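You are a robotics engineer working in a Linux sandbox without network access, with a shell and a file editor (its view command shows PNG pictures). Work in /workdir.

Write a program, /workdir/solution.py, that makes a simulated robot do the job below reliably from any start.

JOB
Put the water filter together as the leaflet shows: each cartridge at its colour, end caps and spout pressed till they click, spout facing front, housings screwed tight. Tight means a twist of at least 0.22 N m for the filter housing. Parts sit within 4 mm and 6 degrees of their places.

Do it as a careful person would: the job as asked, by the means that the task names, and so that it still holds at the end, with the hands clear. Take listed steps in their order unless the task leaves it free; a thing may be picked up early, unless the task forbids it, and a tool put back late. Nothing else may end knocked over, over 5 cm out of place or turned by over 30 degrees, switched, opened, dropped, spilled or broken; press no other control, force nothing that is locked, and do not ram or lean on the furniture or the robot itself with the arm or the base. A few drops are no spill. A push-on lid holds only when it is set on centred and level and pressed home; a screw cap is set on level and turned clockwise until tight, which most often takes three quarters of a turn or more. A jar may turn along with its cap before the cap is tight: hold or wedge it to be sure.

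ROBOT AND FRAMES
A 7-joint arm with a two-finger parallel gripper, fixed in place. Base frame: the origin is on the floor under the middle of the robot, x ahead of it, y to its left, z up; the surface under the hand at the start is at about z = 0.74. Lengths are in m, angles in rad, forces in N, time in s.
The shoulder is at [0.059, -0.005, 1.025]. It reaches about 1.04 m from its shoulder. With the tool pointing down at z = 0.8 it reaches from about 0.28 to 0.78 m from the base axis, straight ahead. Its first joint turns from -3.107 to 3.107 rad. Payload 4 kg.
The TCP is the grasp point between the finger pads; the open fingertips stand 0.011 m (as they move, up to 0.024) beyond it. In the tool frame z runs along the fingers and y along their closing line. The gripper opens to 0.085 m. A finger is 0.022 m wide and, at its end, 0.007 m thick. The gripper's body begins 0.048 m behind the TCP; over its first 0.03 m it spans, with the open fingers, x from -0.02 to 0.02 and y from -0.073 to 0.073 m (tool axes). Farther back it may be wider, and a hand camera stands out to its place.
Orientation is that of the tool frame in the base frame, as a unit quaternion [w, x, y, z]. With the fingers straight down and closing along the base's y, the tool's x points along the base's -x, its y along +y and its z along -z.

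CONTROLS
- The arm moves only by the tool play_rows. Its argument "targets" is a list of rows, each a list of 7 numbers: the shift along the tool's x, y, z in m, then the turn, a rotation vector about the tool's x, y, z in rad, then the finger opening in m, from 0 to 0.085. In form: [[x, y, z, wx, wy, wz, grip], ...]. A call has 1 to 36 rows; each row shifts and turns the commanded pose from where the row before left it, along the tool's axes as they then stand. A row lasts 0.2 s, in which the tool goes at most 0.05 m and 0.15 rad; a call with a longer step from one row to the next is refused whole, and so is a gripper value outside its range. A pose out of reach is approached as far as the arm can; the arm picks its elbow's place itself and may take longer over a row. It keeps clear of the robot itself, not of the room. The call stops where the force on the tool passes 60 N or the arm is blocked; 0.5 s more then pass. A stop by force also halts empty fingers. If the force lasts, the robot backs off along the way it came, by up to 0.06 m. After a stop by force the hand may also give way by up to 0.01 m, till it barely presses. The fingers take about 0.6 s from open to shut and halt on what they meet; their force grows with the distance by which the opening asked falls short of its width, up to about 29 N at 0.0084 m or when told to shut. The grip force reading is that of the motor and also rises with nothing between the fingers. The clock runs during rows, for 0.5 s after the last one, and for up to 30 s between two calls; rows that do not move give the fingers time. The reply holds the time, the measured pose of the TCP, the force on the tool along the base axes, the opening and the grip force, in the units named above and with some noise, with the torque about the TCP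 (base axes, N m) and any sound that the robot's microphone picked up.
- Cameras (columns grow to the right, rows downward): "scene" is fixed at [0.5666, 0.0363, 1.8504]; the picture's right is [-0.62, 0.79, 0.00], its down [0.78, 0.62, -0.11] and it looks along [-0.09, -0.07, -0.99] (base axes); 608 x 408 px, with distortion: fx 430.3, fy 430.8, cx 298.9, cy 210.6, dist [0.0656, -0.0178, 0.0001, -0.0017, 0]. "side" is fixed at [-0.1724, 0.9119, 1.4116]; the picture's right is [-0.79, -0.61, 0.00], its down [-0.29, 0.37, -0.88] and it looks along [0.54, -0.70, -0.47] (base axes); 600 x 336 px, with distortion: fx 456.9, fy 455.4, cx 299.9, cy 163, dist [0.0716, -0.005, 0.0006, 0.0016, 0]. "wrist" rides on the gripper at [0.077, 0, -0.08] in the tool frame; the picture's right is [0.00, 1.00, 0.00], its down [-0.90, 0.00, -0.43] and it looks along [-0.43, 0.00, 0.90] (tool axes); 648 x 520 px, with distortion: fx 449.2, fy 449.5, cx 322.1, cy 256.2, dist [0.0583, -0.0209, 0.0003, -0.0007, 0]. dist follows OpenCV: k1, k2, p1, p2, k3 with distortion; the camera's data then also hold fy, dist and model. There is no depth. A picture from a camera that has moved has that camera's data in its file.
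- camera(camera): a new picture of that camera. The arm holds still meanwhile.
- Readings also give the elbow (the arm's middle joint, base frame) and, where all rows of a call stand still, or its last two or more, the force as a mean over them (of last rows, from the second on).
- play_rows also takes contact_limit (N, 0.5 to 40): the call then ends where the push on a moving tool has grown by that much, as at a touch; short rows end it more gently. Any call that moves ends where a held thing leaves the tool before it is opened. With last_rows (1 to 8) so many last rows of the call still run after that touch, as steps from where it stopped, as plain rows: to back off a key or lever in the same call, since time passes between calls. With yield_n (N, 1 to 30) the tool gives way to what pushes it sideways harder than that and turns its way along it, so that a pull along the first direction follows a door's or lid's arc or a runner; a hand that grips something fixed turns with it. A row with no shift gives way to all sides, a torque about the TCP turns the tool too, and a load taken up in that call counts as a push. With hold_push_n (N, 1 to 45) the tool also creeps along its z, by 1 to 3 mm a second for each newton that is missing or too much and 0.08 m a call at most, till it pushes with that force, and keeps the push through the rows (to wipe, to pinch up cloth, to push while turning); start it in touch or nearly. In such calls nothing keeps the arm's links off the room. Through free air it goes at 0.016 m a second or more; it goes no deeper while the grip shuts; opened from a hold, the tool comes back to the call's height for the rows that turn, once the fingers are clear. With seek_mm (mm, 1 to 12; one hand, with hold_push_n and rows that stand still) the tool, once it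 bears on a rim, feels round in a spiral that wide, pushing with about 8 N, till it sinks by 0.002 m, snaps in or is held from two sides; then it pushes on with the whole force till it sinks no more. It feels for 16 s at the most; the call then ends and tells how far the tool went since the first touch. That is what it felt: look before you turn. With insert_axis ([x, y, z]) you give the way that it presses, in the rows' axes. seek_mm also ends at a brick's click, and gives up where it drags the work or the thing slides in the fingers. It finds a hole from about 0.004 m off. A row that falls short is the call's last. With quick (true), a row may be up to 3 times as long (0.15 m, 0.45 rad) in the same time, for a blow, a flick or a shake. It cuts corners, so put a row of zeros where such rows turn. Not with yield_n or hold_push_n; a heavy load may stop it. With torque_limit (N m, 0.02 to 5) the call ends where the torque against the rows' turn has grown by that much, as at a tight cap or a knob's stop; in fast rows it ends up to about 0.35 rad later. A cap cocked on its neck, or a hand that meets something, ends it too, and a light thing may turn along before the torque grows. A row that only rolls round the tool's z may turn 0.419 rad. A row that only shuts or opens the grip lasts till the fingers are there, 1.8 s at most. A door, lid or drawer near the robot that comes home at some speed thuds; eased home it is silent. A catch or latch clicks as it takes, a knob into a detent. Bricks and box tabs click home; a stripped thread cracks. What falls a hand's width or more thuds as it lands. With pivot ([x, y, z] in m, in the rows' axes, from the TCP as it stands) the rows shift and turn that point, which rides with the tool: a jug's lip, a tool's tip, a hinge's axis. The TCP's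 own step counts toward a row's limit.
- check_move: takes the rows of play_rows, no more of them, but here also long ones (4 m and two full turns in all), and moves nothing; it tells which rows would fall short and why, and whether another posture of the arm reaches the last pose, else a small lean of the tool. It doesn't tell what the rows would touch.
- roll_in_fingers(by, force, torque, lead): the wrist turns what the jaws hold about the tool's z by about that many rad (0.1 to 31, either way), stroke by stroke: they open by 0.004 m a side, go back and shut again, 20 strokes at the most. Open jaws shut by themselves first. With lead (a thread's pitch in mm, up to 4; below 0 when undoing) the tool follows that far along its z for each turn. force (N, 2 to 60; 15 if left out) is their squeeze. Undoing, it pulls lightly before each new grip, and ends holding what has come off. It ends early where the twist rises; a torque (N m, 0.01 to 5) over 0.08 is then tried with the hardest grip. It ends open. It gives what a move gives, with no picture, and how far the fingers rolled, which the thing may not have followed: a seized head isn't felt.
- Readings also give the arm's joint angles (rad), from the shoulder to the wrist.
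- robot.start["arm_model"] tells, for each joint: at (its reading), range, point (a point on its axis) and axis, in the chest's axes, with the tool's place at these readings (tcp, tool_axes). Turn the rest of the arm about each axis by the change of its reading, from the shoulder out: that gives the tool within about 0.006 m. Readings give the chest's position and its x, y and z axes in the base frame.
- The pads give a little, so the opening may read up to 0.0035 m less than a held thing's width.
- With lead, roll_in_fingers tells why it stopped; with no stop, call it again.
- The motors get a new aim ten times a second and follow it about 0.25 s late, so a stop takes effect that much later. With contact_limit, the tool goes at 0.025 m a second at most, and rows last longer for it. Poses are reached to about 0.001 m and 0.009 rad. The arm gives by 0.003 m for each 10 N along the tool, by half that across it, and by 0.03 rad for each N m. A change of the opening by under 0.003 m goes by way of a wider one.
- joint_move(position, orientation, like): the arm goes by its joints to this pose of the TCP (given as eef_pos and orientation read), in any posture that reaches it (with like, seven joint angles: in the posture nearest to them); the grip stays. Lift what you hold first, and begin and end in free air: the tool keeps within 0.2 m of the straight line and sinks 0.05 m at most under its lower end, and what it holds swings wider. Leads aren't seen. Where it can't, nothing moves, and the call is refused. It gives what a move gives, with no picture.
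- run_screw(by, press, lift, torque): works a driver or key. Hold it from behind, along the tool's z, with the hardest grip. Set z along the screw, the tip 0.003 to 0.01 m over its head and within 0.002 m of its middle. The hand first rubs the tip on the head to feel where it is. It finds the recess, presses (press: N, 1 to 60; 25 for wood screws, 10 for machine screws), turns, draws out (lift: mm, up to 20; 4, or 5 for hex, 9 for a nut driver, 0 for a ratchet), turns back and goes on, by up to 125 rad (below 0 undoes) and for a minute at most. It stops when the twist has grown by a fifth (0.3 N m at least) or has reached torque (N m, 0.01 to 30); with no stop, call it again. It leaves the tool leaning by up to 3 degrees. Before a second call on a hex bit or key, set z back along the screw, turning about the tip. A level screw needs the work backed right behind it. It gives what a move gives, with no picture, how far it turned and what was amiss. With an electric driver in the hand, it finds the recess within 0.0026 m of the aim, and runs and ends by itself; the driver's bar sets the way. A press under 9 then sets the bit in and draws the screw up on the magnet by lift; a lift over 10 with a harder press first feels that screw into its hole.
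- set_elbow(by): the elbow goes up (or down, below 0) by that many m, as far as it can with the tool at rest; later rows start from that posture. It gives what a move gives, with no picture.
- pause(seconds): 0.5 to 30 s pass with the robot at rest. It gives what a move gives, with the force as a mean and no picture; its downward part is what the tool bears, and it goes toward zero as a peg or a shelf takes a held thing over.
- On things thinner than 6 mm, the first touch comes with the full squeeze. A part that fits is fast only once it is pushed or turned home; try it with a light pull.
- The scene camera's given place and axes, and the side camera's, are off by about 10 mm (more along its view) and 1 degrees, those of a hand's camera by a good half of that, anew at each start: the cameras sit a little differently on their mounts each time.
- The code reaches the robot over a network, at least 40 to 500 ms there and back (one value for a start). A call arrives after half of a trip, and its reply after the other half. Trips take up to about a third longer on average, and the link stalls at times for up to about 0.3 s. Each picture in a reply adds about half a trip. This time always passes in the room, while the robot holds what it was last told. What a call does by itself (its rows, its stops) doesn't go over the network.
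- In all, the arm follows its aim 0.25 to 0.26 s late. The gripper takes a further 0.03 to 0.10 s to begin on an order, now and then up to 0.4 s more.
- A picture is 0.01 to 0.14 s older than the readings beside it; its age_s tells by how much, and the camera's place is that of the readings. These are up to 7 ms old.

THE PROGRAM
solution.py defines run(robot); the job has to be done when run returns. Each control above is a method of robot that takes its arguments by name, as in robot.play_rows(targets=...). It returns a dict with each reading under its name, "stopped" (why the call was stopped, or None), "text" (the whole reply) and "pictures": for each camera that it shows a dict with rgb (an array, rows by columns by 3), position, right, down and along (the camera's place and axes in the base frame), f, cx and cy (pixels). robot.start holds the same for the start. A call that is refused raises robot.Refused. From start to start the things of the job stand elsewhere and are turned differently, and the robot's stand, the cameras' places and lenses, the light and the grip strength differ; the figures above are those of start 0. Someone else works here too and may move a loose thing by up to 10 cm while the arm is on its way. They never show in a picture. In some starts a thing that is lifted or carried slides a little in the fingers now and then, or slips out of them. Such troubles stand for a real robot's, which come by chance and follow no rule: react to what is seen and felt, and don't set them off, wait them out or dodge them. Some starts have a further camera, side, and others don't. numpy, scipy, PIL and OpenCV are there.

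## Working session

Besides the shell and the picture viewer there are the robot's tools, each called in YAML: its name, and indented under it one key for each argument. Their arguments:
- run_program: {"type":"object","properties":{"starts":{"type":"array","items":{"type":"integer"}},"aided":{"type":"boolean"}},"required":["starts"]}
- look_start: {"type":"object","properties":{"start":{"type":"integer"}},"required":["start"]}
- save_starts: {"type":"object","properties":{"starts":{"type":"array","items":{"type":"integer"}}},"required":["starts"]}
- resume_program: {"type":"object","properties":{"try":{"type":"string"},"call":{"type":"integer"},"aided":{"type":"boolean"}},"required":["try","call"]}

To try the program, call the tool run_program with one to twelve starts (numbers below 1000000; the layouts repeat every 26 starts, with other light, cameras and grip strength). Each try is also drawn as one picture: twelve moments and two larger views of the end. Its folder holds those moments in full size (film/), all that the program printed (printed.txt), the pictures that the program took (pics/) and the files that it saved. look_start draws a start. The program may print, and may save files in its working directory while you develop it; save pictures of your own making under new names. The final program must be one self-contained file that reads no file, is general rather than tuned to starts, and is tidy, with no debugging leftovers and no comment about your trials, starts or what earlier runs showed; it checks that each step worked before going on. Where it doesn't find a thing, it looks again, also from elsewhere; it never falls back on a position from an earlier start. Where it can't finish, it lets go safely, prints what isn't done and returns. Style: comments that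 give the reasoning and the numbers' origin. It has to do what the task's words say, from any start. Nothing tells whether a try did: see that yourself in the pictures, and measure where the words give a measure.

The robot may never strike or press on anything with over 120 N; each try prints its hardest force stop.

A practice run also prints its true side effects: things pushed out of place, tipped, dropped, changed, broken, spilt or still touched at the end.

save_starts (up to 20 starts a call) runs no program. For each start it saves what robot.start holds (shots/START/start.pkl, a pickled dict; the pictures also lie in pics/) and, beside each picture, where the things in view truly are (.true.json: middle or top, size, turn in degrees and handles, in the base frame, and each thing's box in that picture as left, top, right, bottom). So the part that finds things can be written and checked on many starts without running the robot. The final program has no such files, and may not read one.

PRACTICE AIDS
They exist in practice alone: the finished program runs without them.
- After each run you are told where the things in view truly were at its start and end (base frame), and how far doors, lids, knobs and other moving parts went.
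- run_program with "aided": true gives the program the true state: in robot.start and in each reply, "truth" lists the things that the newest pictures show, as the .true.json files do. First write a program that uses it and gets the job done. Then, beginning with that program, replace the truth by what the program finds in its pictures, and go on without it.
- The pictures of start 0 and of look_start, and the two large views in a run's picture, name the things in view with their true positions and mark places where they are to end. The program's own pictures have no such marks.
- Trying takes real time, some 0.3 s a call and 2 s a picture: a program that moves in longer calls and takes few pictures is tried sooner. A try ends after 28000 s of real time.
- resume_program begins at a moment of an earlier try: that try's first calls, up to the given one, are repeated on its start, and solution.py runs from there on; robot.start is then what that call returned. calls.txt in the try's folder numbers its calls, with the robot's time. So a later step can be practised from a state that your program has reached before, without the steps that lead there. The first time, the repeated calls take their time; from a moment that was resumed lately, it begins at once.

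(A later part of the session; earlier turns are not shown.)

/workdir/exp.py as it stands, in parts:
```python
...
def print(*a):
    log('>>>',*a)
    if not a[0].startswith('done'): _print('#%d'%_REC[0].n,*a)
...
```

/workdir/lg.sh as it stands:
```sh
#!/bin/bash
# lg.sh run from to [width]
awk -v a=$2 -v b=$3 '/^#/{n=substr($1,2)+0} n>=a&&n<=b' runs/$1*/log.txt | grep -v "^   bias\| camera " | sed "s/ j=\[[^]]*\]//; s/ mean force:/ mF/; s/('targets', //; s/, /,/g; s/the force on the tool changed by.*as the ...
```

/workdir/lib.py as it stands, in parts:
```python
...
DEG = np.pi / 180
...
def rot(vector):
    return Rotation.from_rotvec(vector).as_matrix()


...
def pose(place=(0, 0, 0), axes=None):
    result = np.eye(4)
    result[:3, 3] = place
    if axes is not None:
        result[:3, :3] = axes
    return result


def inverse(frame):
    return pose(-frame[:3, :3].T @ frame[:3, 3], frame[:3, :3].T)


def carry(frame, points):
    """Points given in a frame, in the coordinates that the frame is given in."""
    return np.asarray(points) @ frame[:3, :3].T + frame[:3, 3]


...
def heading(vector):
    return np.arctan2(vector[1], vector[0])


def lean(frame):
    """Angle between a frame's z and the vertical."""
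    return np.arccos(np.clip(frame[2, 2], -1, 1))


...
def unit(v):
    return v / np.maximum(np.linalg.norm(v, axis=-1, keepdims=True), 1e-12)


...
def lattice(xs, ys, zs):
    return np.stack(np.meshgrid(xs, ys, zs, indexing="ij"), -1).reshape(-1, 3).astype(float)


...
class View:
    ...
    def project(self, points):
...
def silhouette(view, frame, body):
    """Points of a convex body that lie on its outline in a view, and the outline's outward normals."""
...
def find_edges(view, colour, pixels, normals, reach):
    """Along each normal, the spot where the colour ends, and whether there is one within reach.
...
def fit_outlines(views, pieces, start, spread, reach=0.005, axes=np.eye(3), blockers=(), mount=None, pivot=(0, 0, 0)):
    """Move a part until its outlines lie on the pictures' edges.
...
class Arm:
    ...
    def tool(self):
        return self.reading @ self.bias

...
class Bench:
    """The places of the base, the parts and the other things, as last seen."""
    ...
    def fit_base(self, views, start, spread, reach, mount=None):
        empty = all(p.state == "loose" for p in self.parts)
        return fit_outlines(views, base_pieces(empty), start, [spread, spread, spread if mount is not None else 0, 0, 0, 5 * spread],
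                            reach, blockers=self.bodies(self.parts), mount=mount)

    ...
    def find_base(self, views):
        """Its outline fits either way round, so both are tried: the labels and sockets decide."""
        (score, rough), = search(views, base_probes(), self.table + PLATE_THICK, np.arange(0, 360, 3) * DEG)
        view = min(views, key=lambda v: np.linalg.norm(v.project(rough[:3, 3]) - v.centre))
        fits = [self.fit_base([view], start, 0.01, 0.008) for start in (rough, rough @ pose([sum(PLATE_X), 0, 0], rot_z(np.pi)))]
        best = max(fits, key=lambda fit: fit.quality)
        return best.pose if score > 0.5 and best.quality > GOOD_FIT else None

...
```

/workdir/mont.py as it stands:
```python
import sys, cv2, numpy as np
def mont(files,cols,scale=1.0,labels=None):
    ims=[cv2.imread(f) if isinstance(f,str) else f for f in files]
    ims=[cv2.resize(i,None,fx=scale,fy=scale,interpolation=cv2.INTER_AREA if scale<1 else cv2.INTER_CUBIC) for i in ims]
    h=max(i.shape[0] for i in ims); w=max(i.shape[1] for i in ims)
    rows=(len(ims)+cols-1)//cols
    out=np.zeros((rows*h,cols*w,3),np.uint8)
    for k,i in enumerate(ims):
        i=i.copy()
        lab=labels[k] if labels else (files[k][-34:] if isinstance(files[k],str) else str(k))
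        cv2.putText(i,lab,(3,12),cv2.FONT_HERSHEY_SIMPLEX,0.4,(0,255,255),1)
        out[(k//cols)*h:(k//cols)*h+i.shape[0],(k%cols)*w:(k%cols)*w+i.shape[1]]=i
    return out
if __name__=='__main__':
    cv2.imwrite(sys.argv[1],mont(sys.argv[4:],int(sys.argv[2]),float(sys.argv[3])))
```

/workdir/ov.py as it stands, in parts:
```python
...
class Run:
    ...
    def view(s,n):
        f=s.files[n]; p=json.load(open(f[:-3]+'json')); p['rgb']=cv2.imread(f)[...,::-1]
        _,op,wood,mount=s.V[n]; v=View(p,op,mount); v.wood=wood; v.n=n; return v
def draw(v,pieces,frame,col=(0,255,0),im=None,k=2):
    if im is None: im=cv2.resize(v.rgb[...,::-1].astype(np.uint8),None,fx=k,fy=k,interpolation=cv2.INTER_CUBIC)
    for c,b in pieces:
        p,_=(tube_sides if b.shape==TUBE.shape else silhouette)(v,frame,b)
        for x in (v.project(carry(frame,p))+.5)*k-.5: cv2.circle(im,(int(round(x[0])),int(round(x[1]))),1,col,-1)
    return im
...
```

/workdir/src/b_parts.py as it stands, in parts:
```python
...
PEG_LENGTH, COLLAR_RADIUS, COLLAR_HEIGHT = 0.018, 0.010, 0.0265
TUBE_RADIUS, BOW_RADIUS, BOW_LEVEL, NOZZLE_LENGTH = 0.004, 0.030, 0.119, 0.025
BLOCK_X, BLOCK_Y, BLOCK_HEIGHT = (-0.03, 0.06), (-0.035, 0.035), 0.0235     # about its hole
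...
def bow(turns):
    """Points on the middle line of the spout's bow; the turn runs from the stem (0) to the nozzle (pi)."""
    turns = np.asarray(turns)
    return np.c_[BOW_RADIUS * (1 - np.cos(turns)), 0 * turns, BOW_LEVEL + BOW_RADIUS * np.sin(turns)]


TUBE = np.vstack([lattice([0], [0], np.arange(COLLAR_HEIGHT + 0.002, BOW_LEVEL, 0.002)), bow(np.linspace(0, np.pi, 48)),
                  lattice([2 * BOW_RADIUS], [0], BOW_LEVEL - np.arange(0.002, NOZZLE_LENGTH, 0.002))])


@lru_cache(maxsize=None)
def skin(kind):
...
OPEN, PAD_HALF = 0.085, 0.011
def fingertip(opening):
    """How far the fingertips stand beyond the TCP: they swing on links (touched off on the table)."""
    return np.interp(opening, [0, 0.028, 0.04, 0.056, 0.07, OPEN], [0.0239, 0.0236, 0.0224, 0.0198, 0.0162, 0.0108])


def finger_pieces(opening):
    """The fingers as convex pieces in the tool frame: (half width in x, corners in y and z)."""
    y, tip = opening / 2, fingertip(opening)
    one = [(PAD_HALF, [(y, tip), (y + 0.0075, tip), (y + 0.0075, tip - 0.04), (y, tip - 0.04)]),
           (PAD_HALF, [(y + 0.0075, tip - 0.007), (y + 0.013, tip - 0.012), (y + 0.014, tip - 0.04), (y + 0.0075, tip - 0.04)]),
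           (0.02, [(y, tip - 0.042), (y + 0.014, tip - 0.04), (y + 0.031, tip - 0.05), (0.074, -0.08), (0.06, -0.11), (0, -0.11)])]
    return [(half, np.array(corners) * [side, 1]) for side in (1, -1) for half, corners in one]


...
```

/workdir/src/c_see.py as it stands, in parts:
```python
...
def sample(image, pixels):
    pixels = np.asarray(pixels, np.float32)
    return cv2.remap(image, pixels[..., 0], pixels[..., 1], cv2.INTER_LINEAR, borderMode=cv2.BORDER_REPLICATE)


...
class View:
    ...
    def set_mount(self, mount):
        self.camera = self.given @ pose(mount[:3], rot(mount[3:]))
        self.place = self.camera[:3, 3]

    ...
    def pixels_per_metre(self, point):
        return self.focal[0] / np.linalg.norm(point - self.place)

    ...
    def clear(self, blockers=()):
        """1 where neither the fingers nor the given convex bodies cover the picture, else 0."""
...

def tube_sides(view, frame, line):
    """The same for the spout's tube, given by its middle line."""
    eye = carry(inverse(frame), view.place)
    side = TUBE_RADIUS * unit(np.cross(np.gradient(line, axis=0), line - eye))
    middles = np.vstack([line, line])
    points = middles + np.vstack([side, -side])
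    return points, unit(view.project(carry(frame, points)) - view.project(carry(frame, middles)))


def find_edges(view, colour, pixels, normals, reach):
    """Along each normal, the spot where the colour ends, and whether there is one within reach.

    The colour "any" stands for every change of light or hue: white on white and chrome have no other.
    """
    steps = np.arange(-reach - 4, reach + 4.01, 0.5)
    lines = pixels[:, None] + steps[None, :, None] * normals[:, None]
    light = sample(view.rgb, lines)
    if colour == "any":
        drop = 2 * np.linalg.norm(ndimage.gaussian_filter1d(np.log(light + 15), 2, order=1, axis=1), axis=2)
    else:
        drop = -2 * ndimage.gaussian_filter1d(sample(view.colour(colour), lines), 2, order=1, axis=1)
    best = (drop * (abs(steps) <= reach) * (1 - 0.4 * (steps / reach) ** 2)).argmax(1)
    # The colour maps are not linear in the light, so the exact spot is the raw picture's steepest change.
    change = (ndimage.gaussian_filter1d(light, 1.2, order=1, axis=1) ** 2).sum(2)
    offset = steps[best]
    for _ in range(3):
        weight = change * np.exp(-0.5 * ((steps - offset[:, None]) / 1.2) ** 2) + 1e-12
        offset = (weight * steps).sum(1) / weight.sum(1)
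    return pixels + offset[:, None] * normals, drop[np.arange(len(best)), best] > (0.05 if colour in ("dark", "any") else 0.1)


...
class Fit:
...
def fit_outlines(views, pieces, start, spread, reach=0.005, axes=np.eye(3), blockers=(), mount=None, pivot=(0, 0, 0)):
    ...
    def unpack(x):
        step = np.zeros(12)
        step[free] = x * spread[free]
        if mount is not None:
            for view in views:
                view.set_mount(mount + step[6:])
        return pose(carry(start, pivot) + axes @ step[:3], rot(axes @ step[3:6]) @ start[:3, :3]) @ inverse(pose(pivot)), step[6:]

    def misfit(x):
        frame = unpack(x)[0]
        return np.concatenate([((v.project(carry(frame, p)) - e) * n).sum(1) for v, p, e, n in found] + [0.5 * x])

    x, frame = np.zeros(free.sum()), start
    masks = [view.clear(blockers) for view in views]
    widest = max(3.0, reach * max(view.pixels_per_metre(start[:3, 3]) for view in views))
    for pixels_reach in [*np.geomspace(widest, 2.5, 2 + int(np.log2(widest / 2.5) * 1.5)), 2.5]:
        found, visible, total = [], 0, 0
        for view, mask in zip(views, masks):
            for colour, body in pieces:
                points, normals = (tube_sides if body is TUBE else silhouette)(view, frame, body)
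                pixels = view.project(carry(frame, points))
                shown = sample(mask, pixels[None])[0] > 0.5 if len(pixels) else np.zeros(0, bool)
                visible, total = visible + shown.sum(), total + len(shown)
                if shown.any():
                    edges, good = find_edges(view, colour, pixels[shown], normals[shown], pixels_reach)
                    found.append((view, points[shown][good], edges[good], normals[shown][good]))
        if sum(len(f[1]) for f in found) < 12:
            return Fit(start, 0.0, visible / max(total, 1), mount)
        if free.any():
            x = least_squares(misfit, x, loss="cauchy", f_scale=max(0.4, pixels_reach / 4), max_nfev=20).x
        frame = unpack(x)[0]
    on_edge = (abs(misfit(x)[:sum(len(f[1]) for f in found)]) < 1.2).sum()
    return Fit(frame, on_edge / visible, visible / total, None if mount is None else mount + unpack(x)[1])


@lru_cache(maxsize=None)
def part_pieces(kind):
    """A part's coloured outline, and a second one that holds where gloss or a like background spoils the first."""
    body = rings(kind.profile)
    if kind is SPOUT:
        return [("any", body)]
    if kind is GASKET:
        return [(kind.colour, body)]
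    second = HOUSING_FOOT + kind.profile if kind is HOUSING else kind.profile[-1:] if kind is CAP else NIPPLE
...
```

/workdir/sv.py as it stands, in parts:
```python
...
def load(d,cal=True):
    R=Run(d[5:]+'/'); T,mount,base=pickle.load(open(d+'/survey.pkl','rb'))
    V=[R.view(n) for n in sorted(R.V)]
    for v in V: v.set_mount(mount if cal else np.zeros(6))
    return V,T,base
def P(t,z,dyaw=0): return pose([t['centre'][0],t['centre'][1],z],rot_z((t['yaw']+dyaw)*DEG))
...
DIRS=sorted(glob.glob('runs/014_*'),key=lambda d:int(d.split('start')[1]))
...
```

View /workdir/v/a.png

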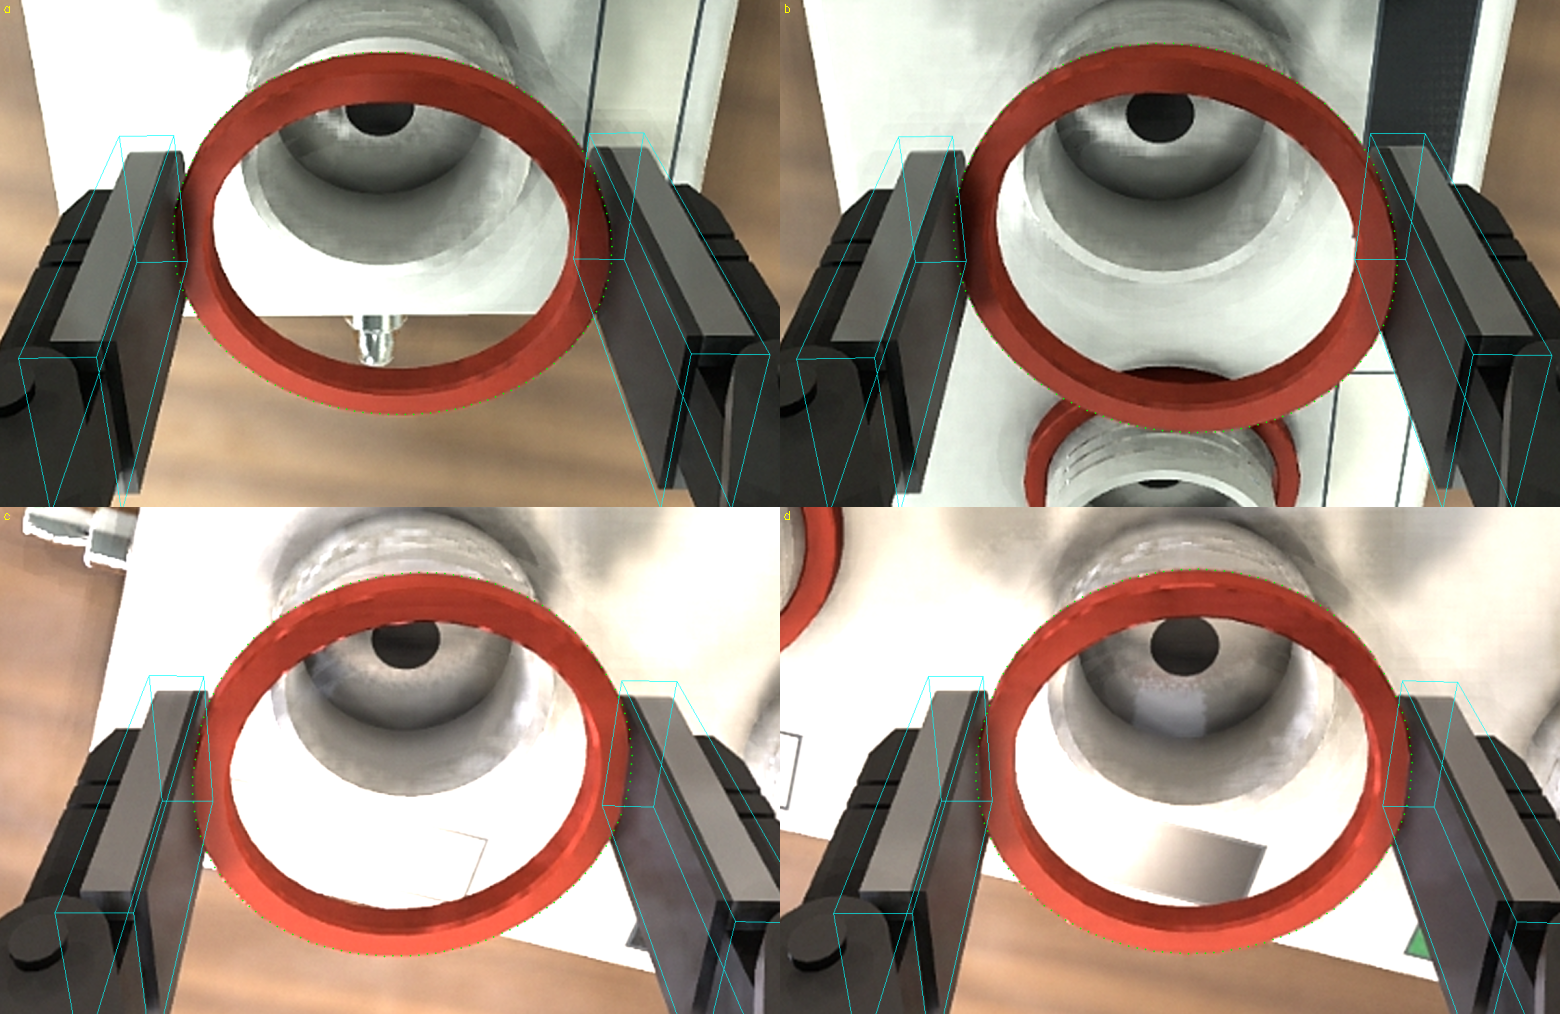

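```bash
cd /workdir && cat > t15.py <<'E'
from ov import *
import sys
for run in sys.argv[1:]:
    R=Run(run); done=set()
    for i,f in enumerate(R.fits):
        if f['pieces'][0][0]=='red' and f['spread'][1]==0.0003 and f['views'][0] not in done:
            done.add(f['views'][0]); v=R.view(f['views'][0])
            st=v.tool@pose([0,0,.013],v.tool[:3,:3].T@f['start'][:3,:3])
            fit=fit_outlines([v],f['pieces'],st,[.003,.002,.004,0.1,.1,0],0.005,v.tool[:3,:3])
            h=inverse(v.tool)@fit.pose
            print(run,i,v.n,round(fit.quality,2),np.round(h[:3,3]*1000,1),'start',np.round((inverse(v.tool)@f['start'])[:3,3]*1000,1),'axis in tool',np.round(np.arcsin(h[:2,2])/DEG,1),'tool tilt',round(lean(v.tool@pose(axes=rot([np.pi,0,0])))/DEG,1), v.opening)
E
python3 t15.py 016_start2/ 016_start1/; ./lg.sh 016_start1 22 66 200 | grep -v "fit_standing<refit\|check_hold"
```

```text
016_start2/ 11 28 0.97 [-0.7  1.  12.3] start [-0.8  0.  14.1] axis in tool [-1.5 -3.4] tool tilt 0.2 0.0578
016_start2/ 12 33 1.0 [-0.6  1.  12.1] start [-0.8  0.7 12.2] axis in tool [-1.6 -3.5] tool tilt 0.1 0.0578
016_start2/ 29 46 0.99 [ 0.3  1.2 10.6] start [ 0.3  0.  13.7] axis in tool [ 7.8 -7.1] tool tilt 5.2 0.0579
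016_start2/ 38 82 0.97 [-0.   1.2 10.8] start [-0.2  0.  14.2] axis in tool [ 3.2 -8. ] tool tilt 0.3 0.0581
016_start2/ 39 87 0.92 [ 0.   1.2 10.7] start [-2.2  0.2 15.5] axis in tool [ 3.2 -8. ] tool tilt 0.2 0.0581
016_start2/ 45 91 0.91 [ 0.1  1.2 10.7] start [-0.6  0.3 11.3] axis in tool [ 1.7 -8. ] tool tilt 1.9 0.0581
016_start2/ 50 95 1.0 [ 0.9  1.1 10.4] start [0.7 0.  8.2] axis in tool [-17.6  -7.5] tool tilt 1.7 0.0581
016_start2/ 55 99 0.48 [ 12.5  -1.9 -13.9] start [ 5.8 -2.3 -4.7] axis in tool [-27.4  -5. ] tool tilt 10.8 0.0581
016_start1/ 10 27 0.98 [ 1.1 -0.3 13.5] start [ 0.8 -0.  15.6] axis in tool [3.3 4.7] tool tilt 5.3 0.0576
016_start1/ 11 32 0.99 [ 1.3 -0.3 13.3] start [ 0.6  0.3 14.2] axis in tool [3.  4.8] tool tilt 5.0 0.0576
016_start1/ 26 45 0.96 [ 0.3 -0.1 15.2] start [ 0.2  0.  15.3] axis in tool [ 4.9 -0. ] tool tilt 4.9 0.0578
016_start1/ 27 50 1.0 [ 0.5 -0.  14.9] start [ 0.3 -0.1 15.2] axis in tool [4.6 0.2] tool tilt 4.9 0.0578
016_start1/ 34 63 1.0 [-0.4 -0.1 13.4] start [-0.5  0.  13.7] axis in tool [-0.6  1.3] tool tilt 0.3 0.0567

   fit 5 fit_base<calibrate grey q=0.97 seen=0.98 at=[577.3,70.0,767.8] d=[3.6,9.1,-0.2] r=[0.0,0.0,0.59] [-7.4,-1.6,-3.5,5.5,-4.1,-9.6]
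   fit 6 fit_block<find_block any q=0.75 seen=0.67 at=[731.1,-344.6,739.8] d=[3.1,1.4,0.0] r=[0.0,0.0,0.17] 
   fit 7 fit_block<find_block any q=0.15 seen=0.58 at=[678.9,379.6,739.8] d=[-5.1,9.6,0.0] r=[0.0,0.0,-1.93] 
   fit 8 fit_block<find_block any q=0.23 seen=0.36 at=[545.8,-146.4,739.8] d=[-10.2,-0.4,0.0] r=[0.0,0.0,-7.6] 
>>> done: finding the parts
=== checkpoint finding the parts call 22
#23 62.6  move<travel<pick 31 p=[491.6,330.9,791.0] F=[0.1,-0.1,-0.2] M=[0.01,-0.04,-0.01] w=78.8/0  OFF [0.1,0.6,-0.1]
#25 65.1  feel<pick<bring [7),('contact_limit',4)] p=[490.6,331.5,771.5] F=[0.0,-0.1,0.2] M=[0.0,0.0,0.01] w=78.8/0  OFF [-0.9,0.3,0.4]
#26 66.9  hold_still<set_fingers<pick 1 p=[490.5,331.4,771.4] F=[0.3,0.3,0.9] M=[0.0,0.01,-0.02] w=57.6/36 mF [-0.2,0.02,-0.15] OFF [-1.0,0.2,0.3]
   fit 10 fit_held<pick red q=0.54 seen=0.75 at=[492.4,333.0,757.0] d=[-0.3,0.3,-1.4] r=[0.0,1.34,0.0] 
#28 68.8  move<pick<bring 4 p=[490.5,331.4,791.2] F=[-0.1,0.5,0.7] M=[-0.02,0.01,0.01] w=57.6/37  OFF [-1.0,0.2,0.1]
#29 70.2  move<travel<line_up 2 p=[491.0,331.3,836.0] F=[-0.5,0.0,0.5] M=[0.0,-0.02,0.02] w=57.6/36  OFF [-0.3,0.1,-0.1]
#30 72.9  move<travel<line_up 10 p=[582.7,157.3,836.0] F=[1.2,0.6,0.2] M=[-0.02,0.0,-0.01] w=57.6/36  OFF [0.2,0.2,-0.1]
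#31 73.9  move<travel<line_up 1 p=[581.3,157.6,817.5] F=[-0.8,-0.7,-0.4] M=[0.03,0.03,0.02] w=57.6/37  OFF [-1.2,0.5,0.4]
   fit 16 fit_base<check_base grey q=0.93 seen=0.13 at=[577.4,69.8,767.8] d=[0.1,-0.2,0.0] r=[0.0,0.0,0.09] 
#33 76.4  move<lower<fit_gasket 5 p=[581.6,156.8,803.1] F=[-0.5,-0.2,-0.2] M=[-0.03,0.01,-0.01] w=57.6/37  OFF [-0.2,-0.3,-0.3]
#34 78.7  feel<lower<fit_gasket [7),('contact_limit',3)] p=[582.2,156.7,788.7] F=[1.3,0.4,0.9] M=[-0.04,0.03,-0.01] w=57.6/37 stopped in row 7: TOUCH OFF [0.4,-0.4,-0.1]
#35 80.0  hold_still<set_fingers<let_go 1 p=[582.2,156.6,788.6] F=[0.4,-0.2,-0.2] M=[-0.01,0.03,0.01] w=68.3/0 mF [0.13,0.12,0.08] OFF [0.4,-0.5,-0.2]
#36 81.1  move<let_go<fit_gasket 2 p=[580.5,156.8,802.8] F=[-0.5,-0.8,-0.4] M=[-0.02,0.02,-0.01] w=68.3/0  OFF [-0.1,-0.0,-0.5]
   fit 17 fit_standing<confirm red q=0.65 seen=1.00 at=[585.5,158.4,768.0] d=[0.2,0.8,0.2] r=[0.0,0.0,0.0] 
>>> done: gasket at the white label
=== checkpoint gasket at the white label call 37
#38 84.7  move<travel<pick 1 p=[580.0,156.9,821.4] F=[-0.2,0.3,0.5] M=[0.04,0.02,0.0] w=78.5/0  OFF [-0.6,0.1,-0.1]
#39 88.0  move<travel<pick 13 p=[463.4,411.1,821.3] F=[-0.9,-0.2,0.2] M=[-0.03,-0.01,0.0] w=78.5/0  OFF [-0.2,0.3,-0.2]
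#41 89.5  move<travel<pick 2 p=[463.1,410.5,791.1] F=[-0.2,-0.4,-0.4] M=[-0.02,0.01,0.01] w=78.5/0  OFF [-0.4,0.0,-0.2]
#43 92.0  feel<pick<bring [7),('contact_limit',4)] p=[464.9,411.9,770.8] F=[0.2,0.8,-0.8] M=[0.0,-0.05,-0.02] w=78.5/0  OFF [0.3,-0.1,-0.4]
#44 93.6  hold_still<set_fingers<pick 1 p=[465.0,411.9,771.2] F=[0.2,-0.4,-0.5] M=[0.0,0.0,0.01] w=57.8/37 mF [-0.09,-0.21,0.12] OFF [0.4,-0.1,0.0]
   fit 26 fit_held<pick red q=0.96 seen=0.76 at=[466.4,413.6,756.0] d=[0.1,-0.1,-0.1] r=[-0.0,-0.12,0.0] 
#46 95.4  move<pick<bring 4 p=[464.9,411.9,790.5] F=[-0.6,-0.2,0.1] M=[-0.02,0.02,0.02] w=57.8/37  OFF [0.3,-0.1,-0.7]
#47 97.2  move<travel<line_up 4 p=[464.4,410.9,866.2] F=[-0.6,0.1,0.1] M=[0.01,-0.01,-0.01] w=57.8/37  OFF [-0.3,-1.1,0.2]
#48 101.1  move<travel<line_up 16 p=[575.5,69.0,865.2] F=[0.0,0.5,-0.1] M=[0.01,0.02,-0.02] w=57.8/37  OFF [0.2,-0.6,-0.8]
#49 102.4  move<travel<line_up 3 p=[574.1,69.8,815.6] F=[-0.2,-0.4,0.6] M=[0.0,0.02,-0.02] w=57.8/36  OFF [-1.2,0.2,-1.0]
   fit 28 fit_base<check_base grey q=0.97 seen=0.15 at=[577.2,69.5,767.8] d=[-0.1,-0.5,0.0] r=[0.0,0.0,0.01] 
#51 104.3  move<lower<fit_gasket 4 p=[575.2,69.7,804.2] F=[-0.1,-0.1,0.0] M=[-0.01,0.0,0.03] w=57.8/37  OFF [-0.2,0.3,-0.5]
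#52 106.5  feel<lower<fit_gasket [7),('contact_limit',3)] p=[576.0,70.0,788.7] F=[0.1,0.3,1.0] M=[0.0,0.02,0.02] w=57.8/37 stopped in row 7: TOUCH OFF [0.6,0.6,0.0]
#53 107.6  hold_still<set_fingers<let_go 1 p=[575.7,69.0,788.4] F=[-0.2,-0.6,-0.6] M=[0.01,-0.01,-0.03] w=68.6/0 mF [-0.28,-0.15,0.02] OFF [0.3,-0.4,-0.3]
#54 108.7  move<let_go<fit_gasket 2 p=[575.3,69.2,802.8] F=[-0.5,0.0,0.4] M=[0.0,-0.01,0.01] w=68.6/0  OFF [1.0,-0.0,0.1]
   fit 29 fit_standing<confirm red q=0.65 seen=1.00 at=[578.1,70.6,768.2] d=[0.8,0.6,0.5] r=[0.0,0.0,0.0] 
>>> done: gasket at the black label
=== checkpoint gasket at the black label call 55
#56 112.1  move<travel<pick 3 p=[575.0,68.2,865.5] F=[-0.5,-0.8,-0.9] M=[0.02,0.01,-0.01] w=78.4/0  OFF [0.5,-1.0,0.1]
#57 116.8  move<travel<pick 20 p=[440.1,495.1,864.1] F=[-0.1,-0.5,0.1] M=[0.0,-0.01,0.01] w=78.4/0  OFF [0.1,0.5,-1.4]
#59 118.6  move<travel<pick 4 p=[439.2,493.9,790.0] F=[0.3,-0.1,-0.7] M=[0.0,0.01,-0.05] w=78.4/0  OFF [0.0,0.1,-0.0]
#61 121.1  feel<pick<bring [7),('contact_limit',4)] p=[439.9,494.2,769.6] F=[0.7,0.9,-0.3] M=[0.01,0.01,-0.01] w=78.4/0  OFF [0.6,0.2,-1.0]
#62 122.7  hold_still<set_fingers<pick 1 p=[439.9,494.1,770.0] F=[0.0,-0.6,0.6] M=[-0.02,0.03,0.01] w=56.7/37 mF [0.13,-0.07,0.09] OFF [0.6,0.1,-0.6]
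   fit 34 fit_held<pick red q=0.86 seen=0.73 at=[440.0,494.7,757.0] d=[0.5,-0.2,-0.9] r=[-0.0,0.88,-0.0] 
#64 124.5  move<pick<bring 4 p=[439.7,493.9,789.9] F=[-0.1,0.1,-0.3] M=[-0.01,-0.03,0.01] w=56.7/37  OFF [0.4,-0.1,-0.7]
>>> gasket at the green label: the hand can't set the gasket down as it holds it
#65 129.6  move<stand_clear<attempt 21 p=[438.7,493.9,1059.7] F=[0.9,-0.6,-0.2] M=[-0.01,-0.03,-0.02] w=56.7/36  OFF [-1.0,-0.0,-0.5]
#66 131.0  wind_wrist<stand_clear<attempt 4 p=[438.7,493.7,1060.2] F=[-0.2,0.2,-0.5] M=[0.02,0.05,-0.04] w=56.7/36 mF [-0.08,-0.04,-0.17] OFF [-0.8,-0.2,0.1]
```

```bash
cd /workdir && cat sv.py | head -40; ls runs/014_start2 runs/014_start2/pics | head -40; python3 - <<'E'
from ov import *
R=Run('016_start2/')
ims=[]
for n in sorted(R.V)[3:7]:
    v=R.view(n); print(n,v.opening)
    ims.append(cv2.convertScaleAbs(v.rgb[...,::-1].astype(np.uint8),alpha=1.5))
cv2.imwrite('v/a.png',mont(ims,2,1.1,list('abcd')))
E
```

```text
from ov import *
import time
NAMES={'housing gasket':GASKET,'cartridge end cap':CAP,'filter housing':HOUSING,'sediment cartridge':CARTRIDGES['white'],'carbon cartridge':CARTRIDGES['black'],'mineral cartridge':CARTRIDGES['green']}
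def load(d,cal=True):
    R=Run(d[5:]+'/'); T,mount,base=pickle.load(open(d+'/survey.pkl','rb'))
    V=[R.view(n) for n in sorted(R.V)]
    for v in V: v.set_mount(mount if cal else np.zeros(6))
    return V,T,base
def P(t,z,dyaw=0): return pose([t['centre'][0],t['centre'][1],z],rot_z((t['yaw']+dyaw)*DEG))
def fixtures(T):
    out={}
    for t in T:
        if t['name']=='spout block': out['block']=P(t,.74,270)@pose([-.015,0,0])
        if t['name']=='water filter leaflet': out['leaflet']=P(t,.74,90)@pose([-.0965,0,0])
        if t['name']=='gasket rest': out['rest']=P(t,.74)
    return out
DIRS=sorted(glob.glob('runs/014_*'),key=lambda d:int(d.split('start')[1]))
if __name__=='__main__':
  for d in DIRS:
    V,T,base=load(d); B=Bench(); B.base=base; j=Job.__new__(Job); j.bench=B; t0=time.time(); j.take_stock(V[:3]); o=[]
    for n,p in fixtures(T).items():
        q=getattr(B,n); o.append('%s %.0f/%.0f'%(n,apart(p,q)*1000,wrap(2*(heading(p[:,0])-heading(q[:,0])))/2/DEG if n=='rest' else wrap(heading(p[:,0])-heading(q[:,0]))/DEG))
    for n,k in NAMES.items():
        e=[min([np.hypot(*(p.pose[:2,3]-t['centre'][:2])) for p in B.loose(k)]+[9]) for t in T if t['name']==n]
        o.append('%s:%s'%(k.colour,','.join('%.1f'%(x*1000) if x<.01 else 'MISS' for x in e)))
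    print(d[9:],' '.join(o),'%.1fs'%(time.time()-t0))
runs/014_start2:
calls.txt
film
film.png
fits.pkl
log.txt
pics
printed.txt
solution.py
survey.pkl

runs/014_start2/pics:
000_scene.json
000_scene.png
000_side.json
000_side.png
000_wrist.json
000_wrist.png
004_wrist.json
004_wrist.png
006_wrist.json
006_wrist.png
010_wrist.json
010_wrist.png
014_wrist.json
014_wrist.png
018_wrist.json
018_wrist.png
021_wrist.json
021_wrist.png
025_wrist.json
025_wrist.png
026_scene.json
026_scene.png
10 0.0851
14 0.0851
17 0.0851
21 0.0851
```

View /workdir/v/a.png

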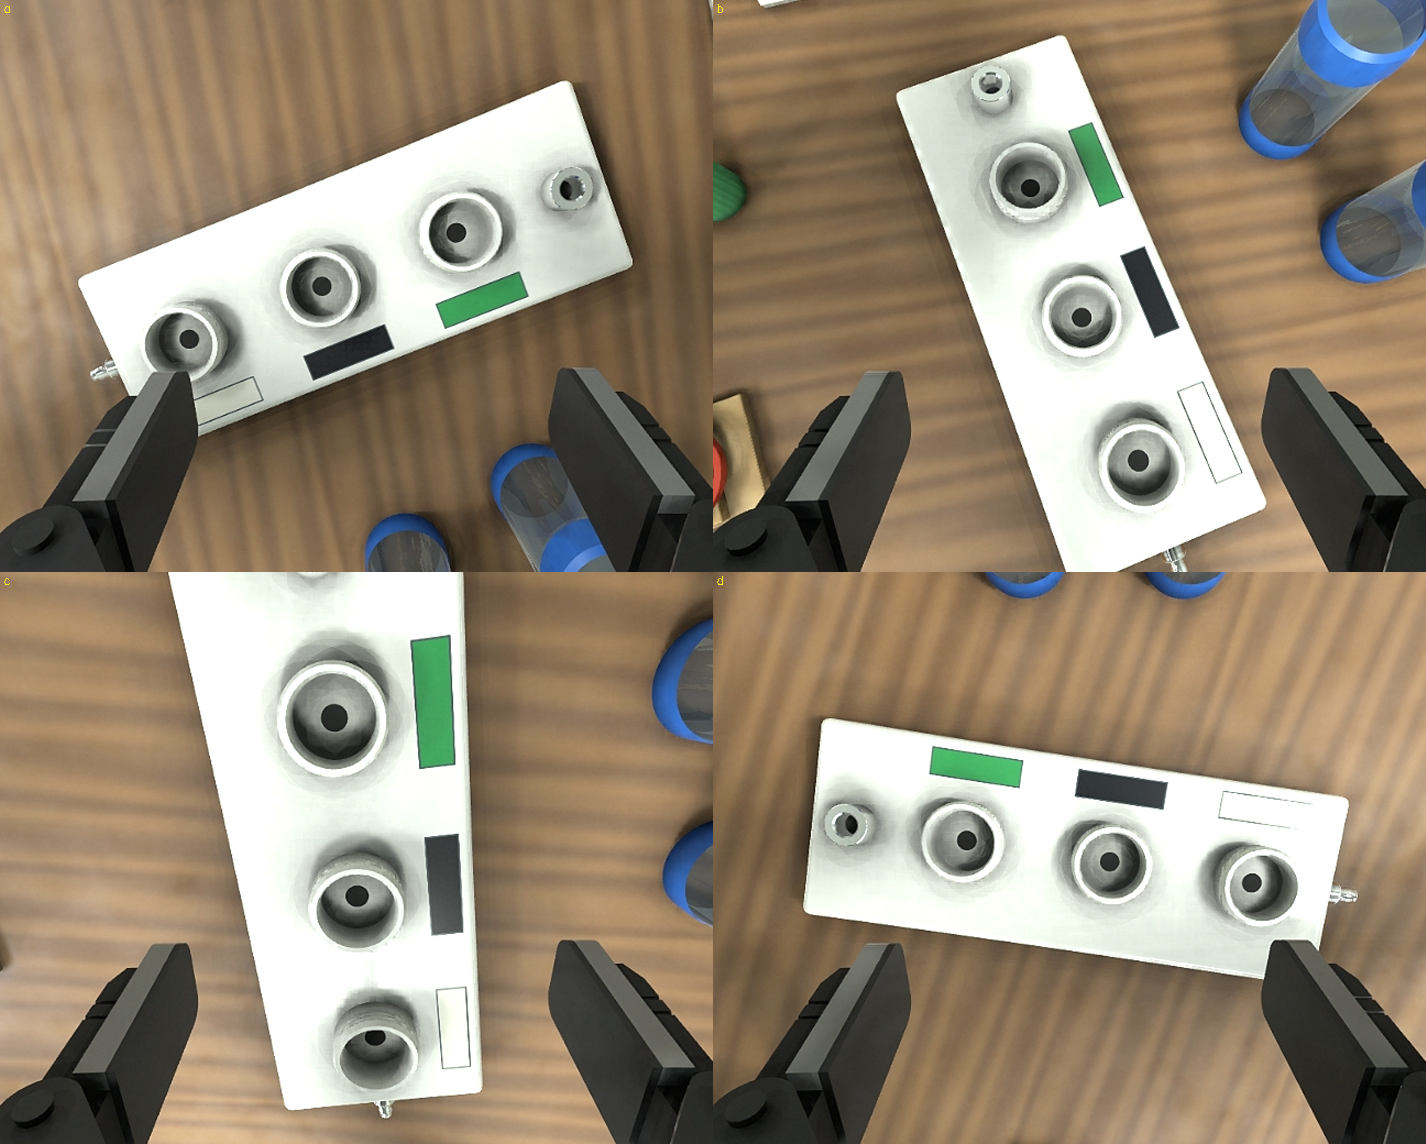

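```bash
cd /workdir && cat > t16.py <<'E'
from sv import *
def pad(side,p):
    y0,t,hx,tip,cx,cz=p
    pts=[(x*s,side*y,z) for y in (y0,y0+t) for s in(-1,1) for x,z in((hx,tip-.03),(hx,tip-cz),(hx-cx,tip))]
    return np.array(pts)
D=[]
p0=np.array([.0425,.007,.011,.0108,.003,.005])
allv={d:load(d)[0] for d in DIRS}
def collect(p,sh):
    out=[]
    for k,d in enumerate(DIRS):
        for v in allv[d]:
            for side in(1,-1):
                b=pad(side,p)+sh[k]
                pts,n=silhouette(v,v.tool,b)
                q=pts-sh[k]
                keep=(q[:,2]>p[3]-np.where(abs(q[:,1])>p[0]+p[1]/2,.006,.025))
                px=v.project(carry(v.tool,pts))[keep]; n=n[keep]
                e,g=find_edges(v,'any',px,n,4.)
                out.append((k,v,side,e[g],n[g]))
    return out
def res(p,sh,data):
    r=[]
    for k,v,side,e,n in data:
        px=v.project(carry(v.tool,pad(side,p)+sh[k])); h=cv2.convexHull(px.astype(np.float32),returnPoints=False)[:,0]; P=px[h]
        a,b=P,np.roll(P,-1,0); nn=unit(np.c_[(b-a)[:,1],-(b-a)[:,0]]); nn*=np.sign(((a-P.mean(0))*nn).sum(1))[:,None]
        r.append(((e[:,None]-a[None])*nn[None]).sum(2).max(1))
    return np.concatenate(r)
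sh=np.zeros((len(DIRS),3)); p=p0.copy()
for it in range(3):
    data=collect(p,sh)
    def un(x): return p0+x[:6]*1e-3, x[6:].reshape(-1,3)*1e-3
    x=np.r_[(p-p0)*1e3,sh.ravel()*1e3]
    x=least_squares(lambda x:np.r_[res(*un(x),data),x[:6]*.5,x[6:]*.5,x[6:].reshape(-1,3).mean(0)[[0,2]]*20],x,loss='cauchy',f_scale=.7,max_nfev=8).x
    p,sh=un(x); r=res(p,sh,data); print(np.round(p*1e3,2),(abs(r)<1).mean(),np.median(abs(r)))
for d,s in zip(DIRS,sh): print(d[9:],np.round(s*1e3,2), np.round(pickle.load(open(d+'/survey.pkl','rb'))[1]*1e3,1))
v=allv[DIRS[1]][4]; im=draw(v,[('any',pad(s,p)+sh[1]) for s in(1,-1)],v.tool,k=3)
cv2.imwrite('v/a.png',cv2.convertScaleAbs(im,alpha=1.5)[950:1450,150:1900])
E
time python3 t16.py
```

```text
[42.7   6.63 10.98 10.9   2.45  3.85] 0.9217862448658568 0.19618125355513705
[42.71  6.57 10.99 10.92  2.73  3.45] 0.9278403715489808 0.2019484621290305
[42.68  6.65 10.92 10.86  2.85  3.27] 0.9294794708812919 0.20314336478092576
start0 [-0.65  0.01  1.  ] [ 6.2  5.1 -4.5 -8.6 10.8 -2.8]
start2 [ 0.2   0.15 -0.26] [-4.3  2.3 -4.  -0.6  2.6  9.6]
start3 [-0.11 -0.03 -0.69] [-4.1  6.5 -5.3  8.6  7.6 13.5]
start5 [ 0.42  0.22 -0.11] [ 2.5 -1.   0.2 -4.   6.1 -2.5]
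start7 [-0.29 -0.72 -0.07] [-2.9 -3.7 -4.3 -8.4  4.3  9.4]
start9 [-0.2  -0.39  0.35] [-3.1 -0.7 -7.2 -8.3  5.1  7.9]
start10 [-0.14 -0.34  0.32] [ 1.   2.7  2.8 -5.7  6.7  5.2]
start12 [ 0.34 -0.08  0.13] [ 1.7  1.5 -2.4 -5.4 10.8 -4. ]
start15 [ 0.07 -0.09 -0.23] [  0.6   1.8 -13.2  -4.5  -3.   -0.2]
start18 [0.2  0.44 0.08] [ 7.7  5.  11.   0.8  6.3 -3. ]
start22 [ 0.28  0.14 -0.83] [ 2.1  0.8  3.3 -2.  -4.8 -3.4]
start24 [-0.13 -0.57  0.31] [ 5.1 -2.1  1.2  3.4  1.9  2.3]
real	0m32.255s
user	0m35.312s
sys	0m0.580s
```

View /workdir/v/a.png

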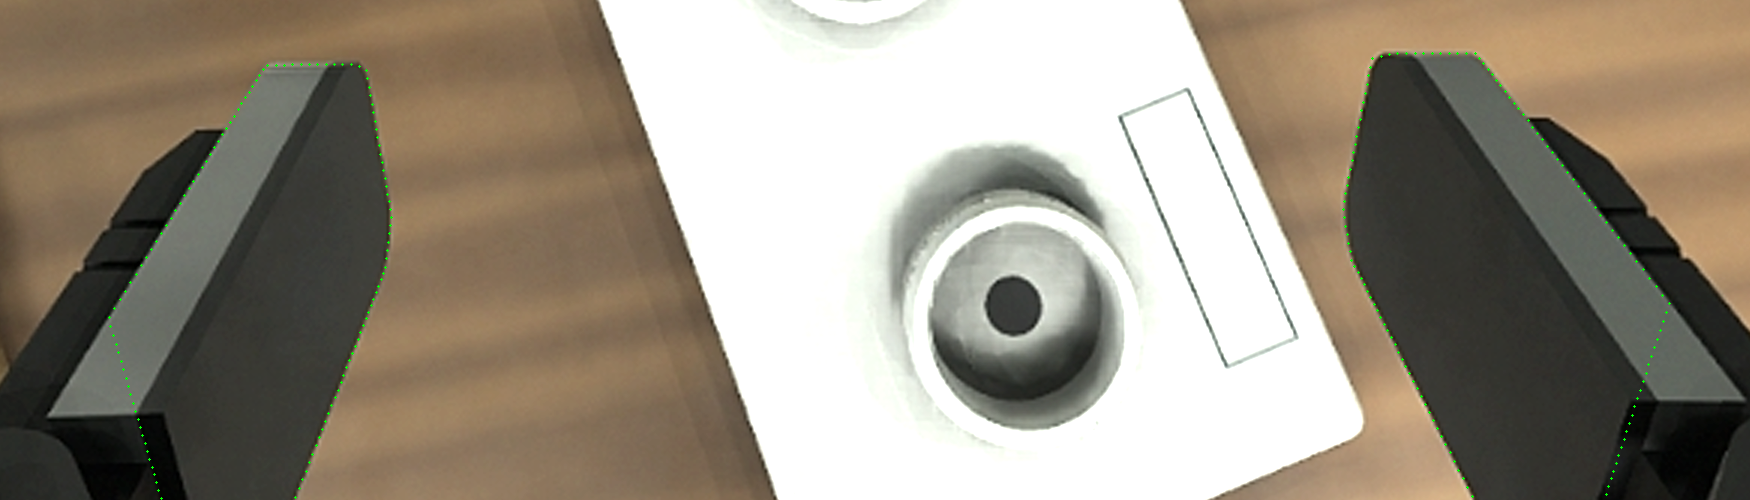

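```bash
cd /workdir && python3 - <<'E'
import re
def sub(f,a,b):
    s=open(f).read(); assert s.count(a)==1,(f,a,s.count(a)); open(f,'w').write(s.replace(a,b))
B,C='src/b_parts.py','src/c_see.py'
sub(B,'''TUBE = np.vstack([lattice([0], [0], np.arange(COLLAR_HEIGHT + 0.002, BOW_LEVEL, 0.002)), bow(np.linspace(0, np.pi, 48)),
                  lattice([2 * BOW_RADIUS], [0], BOW_LEVEL - np.arange(0.002, NOZZLE_LENGTH, 0.002))])


''','')
sub(B,'''TUBE_RADIUS, BOW_RADIUS, BOW_LEVEL, NOZZLE_LENGTH = 0.004, 0.030, 0.119, 0.025''','''TUBE_RADIUS, BOW_RADIUS, BOW_LEVEL = 0.004, 0.030, 0.119''')
sub(B,'''def finger_pieces(opening):''','''def pads(opening):
    """The two finger pads as convex bodies in the tool frame, with their chamfered tips."""
    tip, ys = fingertip(opening), opening / 2 + np.array([0, 0.0066])
    one = np.vstack([lattice([-x, x], ys, [tip - z]) for x, z in ((PAD_HALF, 0.03), (PAD_HALF, 0.0033), (PAD_HALF - 0.0029, 0))])
    return [one, one * [1, -1, 1]]


def finger_pieces(opening):''')
s=open(C).read()
a=s.index('def tube_sides'); b=s.index('def find_edges')
s=s[:a]+s[b:]
a=s.index('    def misfit(x):'); b=s.index('@lru_cache(maxsize=None)\ndef part_pieces')
s=s[:a]+'''    def misfit(x):
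        frame = unpack(x)[0]
        return np.concatenate([((view.project(carry(view.tool if on_hand else frame, points)) - edges) * normals).sum(1)
                               for view, on_hand, points, edges, normals in found] + [0.5 * x])

    x, frame = np.zeros(free.sum()), start
    masks = [view.clear(blockers) for view in views]
    widest = max(3.0, reach * max(view.pixels_per_metre(start[:3, 3]) for view in views))
    for pixels_reach in [*np.geomspace(widest, 2.5, 2 + int(np.log2(widest / 2.5) * 1.5)), 2.5]:
        found, visible, total = [], 0, 0
        for view, mask in zip(views, masks):
            # The pads pin the camera down at close range, once the rest has brought them within a few pixels.
            fingers = pads(view.opening) if mount is not None and pixels_reach < 8 else []
            for colour, body, on_hand in [(*piece, False) for piece in pieces] + [("any", pad, True) for pad in fingers]:
                place = view.tool if on_hand else frame
                points, normals = silhouette(view, place, body)
                pixels = view.project(carry(place, points))
                if not len(points):
                    continue
                shown = points[:, 2] > body[:, 2].min() + 0.005 if on_hand else sample(mask, pixels[None])[0] > 0.5
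                visible, total = visible + shown.sum(), total + len(shown)
                if shown.any():
                    edges, good = find_edges(view, colour, pixels[shown], normals[shown], pixels_reach)
                    found.append((view, on_hand, points[shown][good], edges[good], normals[shown][good]))
        count = sum(len(entry[2]) for entry in found)
        if count < 12:
            return Fit(start, 0.0, visible / max(total, 1), mount)
        if free.any():
            x = least_squares(misfit, x, loss="cauchy", f_scale=max(0.4, pixels_reach / 4), max_nfev=20).x
        frame = unpack(x)[0]
    on_edge = (abs(misfit(x)[:count]) < 1.2).sum()
    return Fit(frame, on_edge / visible, visible / total, None if mount is None else mount + unpack(x)[1])


'''+s[b:]
open(C,'w').write(s)
sub('ov.py',"(tube_sides if b.shape==TUBE.shape else silhouette)","silhouette")
E
./build.sh && cat > t17.py <<'E'
from sv import *
def cal(V,base):
    for v in V: v.set_mount(np.zeros(6))
    B=Bench(); B.base=B.find_base(V[:3]); 
    f=B.fit_base(V[3:7]+V[:1],B.base,.01,.015,mount=np.zeros(6)); return f
for d in DIRS+['runs/016_start2','runs/016_start1']:
    R=Run(d[5:]+'/'); V=[R.view(n) for n in sorted(R.V)][:7]
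    f=cal(V,None)
    # consistency: base from each single view
    B=Bench(); B.base=f.pose; e=[]
    for v in V[:7]:
        v.set_mount(f.mount); g=B.fit_base([v],f.pose,.002,.004); e.append(np.round((g.pose-f.pose)[:2,3]*1e3,1).tolist())
    print(d[5:],round(f.quality,2),np.round(f.mount*1e3,1),np.round(f.pose[:3,3]*1e3,1),np.round(heading(f.pose[:,0])/DEG,2),e[3:],e[0])
E
python3 t17.py
```

```text
014_start0 0.96 [ 6.3  4.9 -5.7 -9.4 10.9 -2.2] [418.2   7.9 767.7] -7.57 [[0.0, -0.0], [-0.1, 0.0], [0.3, -0.0], [-0.1, -0.0]] [-0.4, 0.1]
014_start2 0.99 [-4.5  2.6 -3.3  0.4  3.   9.7] [543.   28.2 767.5] 9.08 [[0.0, -0.0], [0.1, 0.0], [-0.3, 0.0], [0.1, 0.0]] [0.4, -0.1]
014_start3 0.98 [-4.   6.1 -4.8  7.5  7.6 13.7] [473.3 -22.1 767.8] 43.45 [[0.0, 0.1], [0.1, 0.0], [-0.0, -0.1], [-0.0, -0.0]] [-0.3, 0.0]
014_start5 0.99 [ 2.3 -0.4  0.6 -2.1  7.1 -0.8] [489.5 -11.5 767.6] 150.43 [[0.1, 0.0], [0.1, -0.2], [-0.3, 0.1], [0.1, 0.1]] [0.7, 0.0]
014_start7 0.96 [-2.1 -3.9 -4.3 -9.2  1.9  4.5] [441.2 -96.3 767.8] -14.55 [[0.1, -0.0], [-0.1, 0.3], [-0.1, -0.1], [0.0, -0.1]] [0.2, -0.2]
014_start9 0.98 [-2.9 -0.5 -7.5 -7.8  4.5  2.6] [582.3 -51.3 767.5] -3.02 [[-0.1, 0.1], [-0.2, -0.0], [-0.0, -0.0], [0.2, 0.1]] [0.3, -0.1]
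014_start10 0.95 [ 1.4  2.9  2.8 -5.   5.5  4.1] [457.2 165.1 767.6] -143.48 [[0.0, 0.1], [0.0, 0.2], [0.0, -0.2], [-0.0, 0.0]] [-0.0, 0.0]
014_start12 0.98 [ 1.8  2.2 -2.  -3.1 10.5 -4.4] [461.6 -14.2 767.2] -178.82 [[0.1, 0.0], [-0.0, -0.0], [-0.3, -0.0], [0.2, 0.0]] [0.8, -0.0]
014_start15 0.97 [  0.7   2.  -12.6  -4.1  -3.4  -0.3] [548.5 124.4 767.7] 87.01 [[0.0, 0.1], [0.1, -0.2], [-0.1, -0.0], [0.0, 0.1]] [0.1, 0.3]
014_start18 0.96 [ 7.2  5.6 11.3  2.7  7.9  0.3] [ 411.6 -137.9  767.7] 25.28 [[0.2, -0.1], [0.1, -0.0], [-0.1, 0.1], [-0.1, -0.1]] [0.3, 0.3]
014_start22 0.95 [ 2.   0.9  4.4 -1.7 -4.6 -0.7] [623.6  23.6 768.1] -61.63 [[0.1, -0.1], [0.3, -0.1], [-0.2, -0.0], [-0.1, 0.1]] [0.2, -0.1]
014_start24 0.94 [ 5.8 -2.   0.9  3.5  0.1  0.1] [553.8  53.1 767.8] -172.23 [[-0.1, 0.1], [0.1, 0.0], [0.2, -0.2], [-0.2, 0.1]] [-0.1, 0.2]
016_start2 0.98 [-4.4  2.6 -3.3  0.3  3.1 10.7] [543.1  28.2 767.7] 9.03 [[-0.1, -0.2], [0.3, -0.1], [-0.1, 0.2], [-0.0, -0.0]] [0.2, -0.2]
016_start1 0.97 [ -7.4  -1.7  -3.3   5.2  -4.1 -10.6] [577.3  70.  767.6] -95.14 [[0.0, 0.1], [0.0, -0.1], [-0.0, 0.0], [0.0, -0.0]] [-0.2, -0.0]
```

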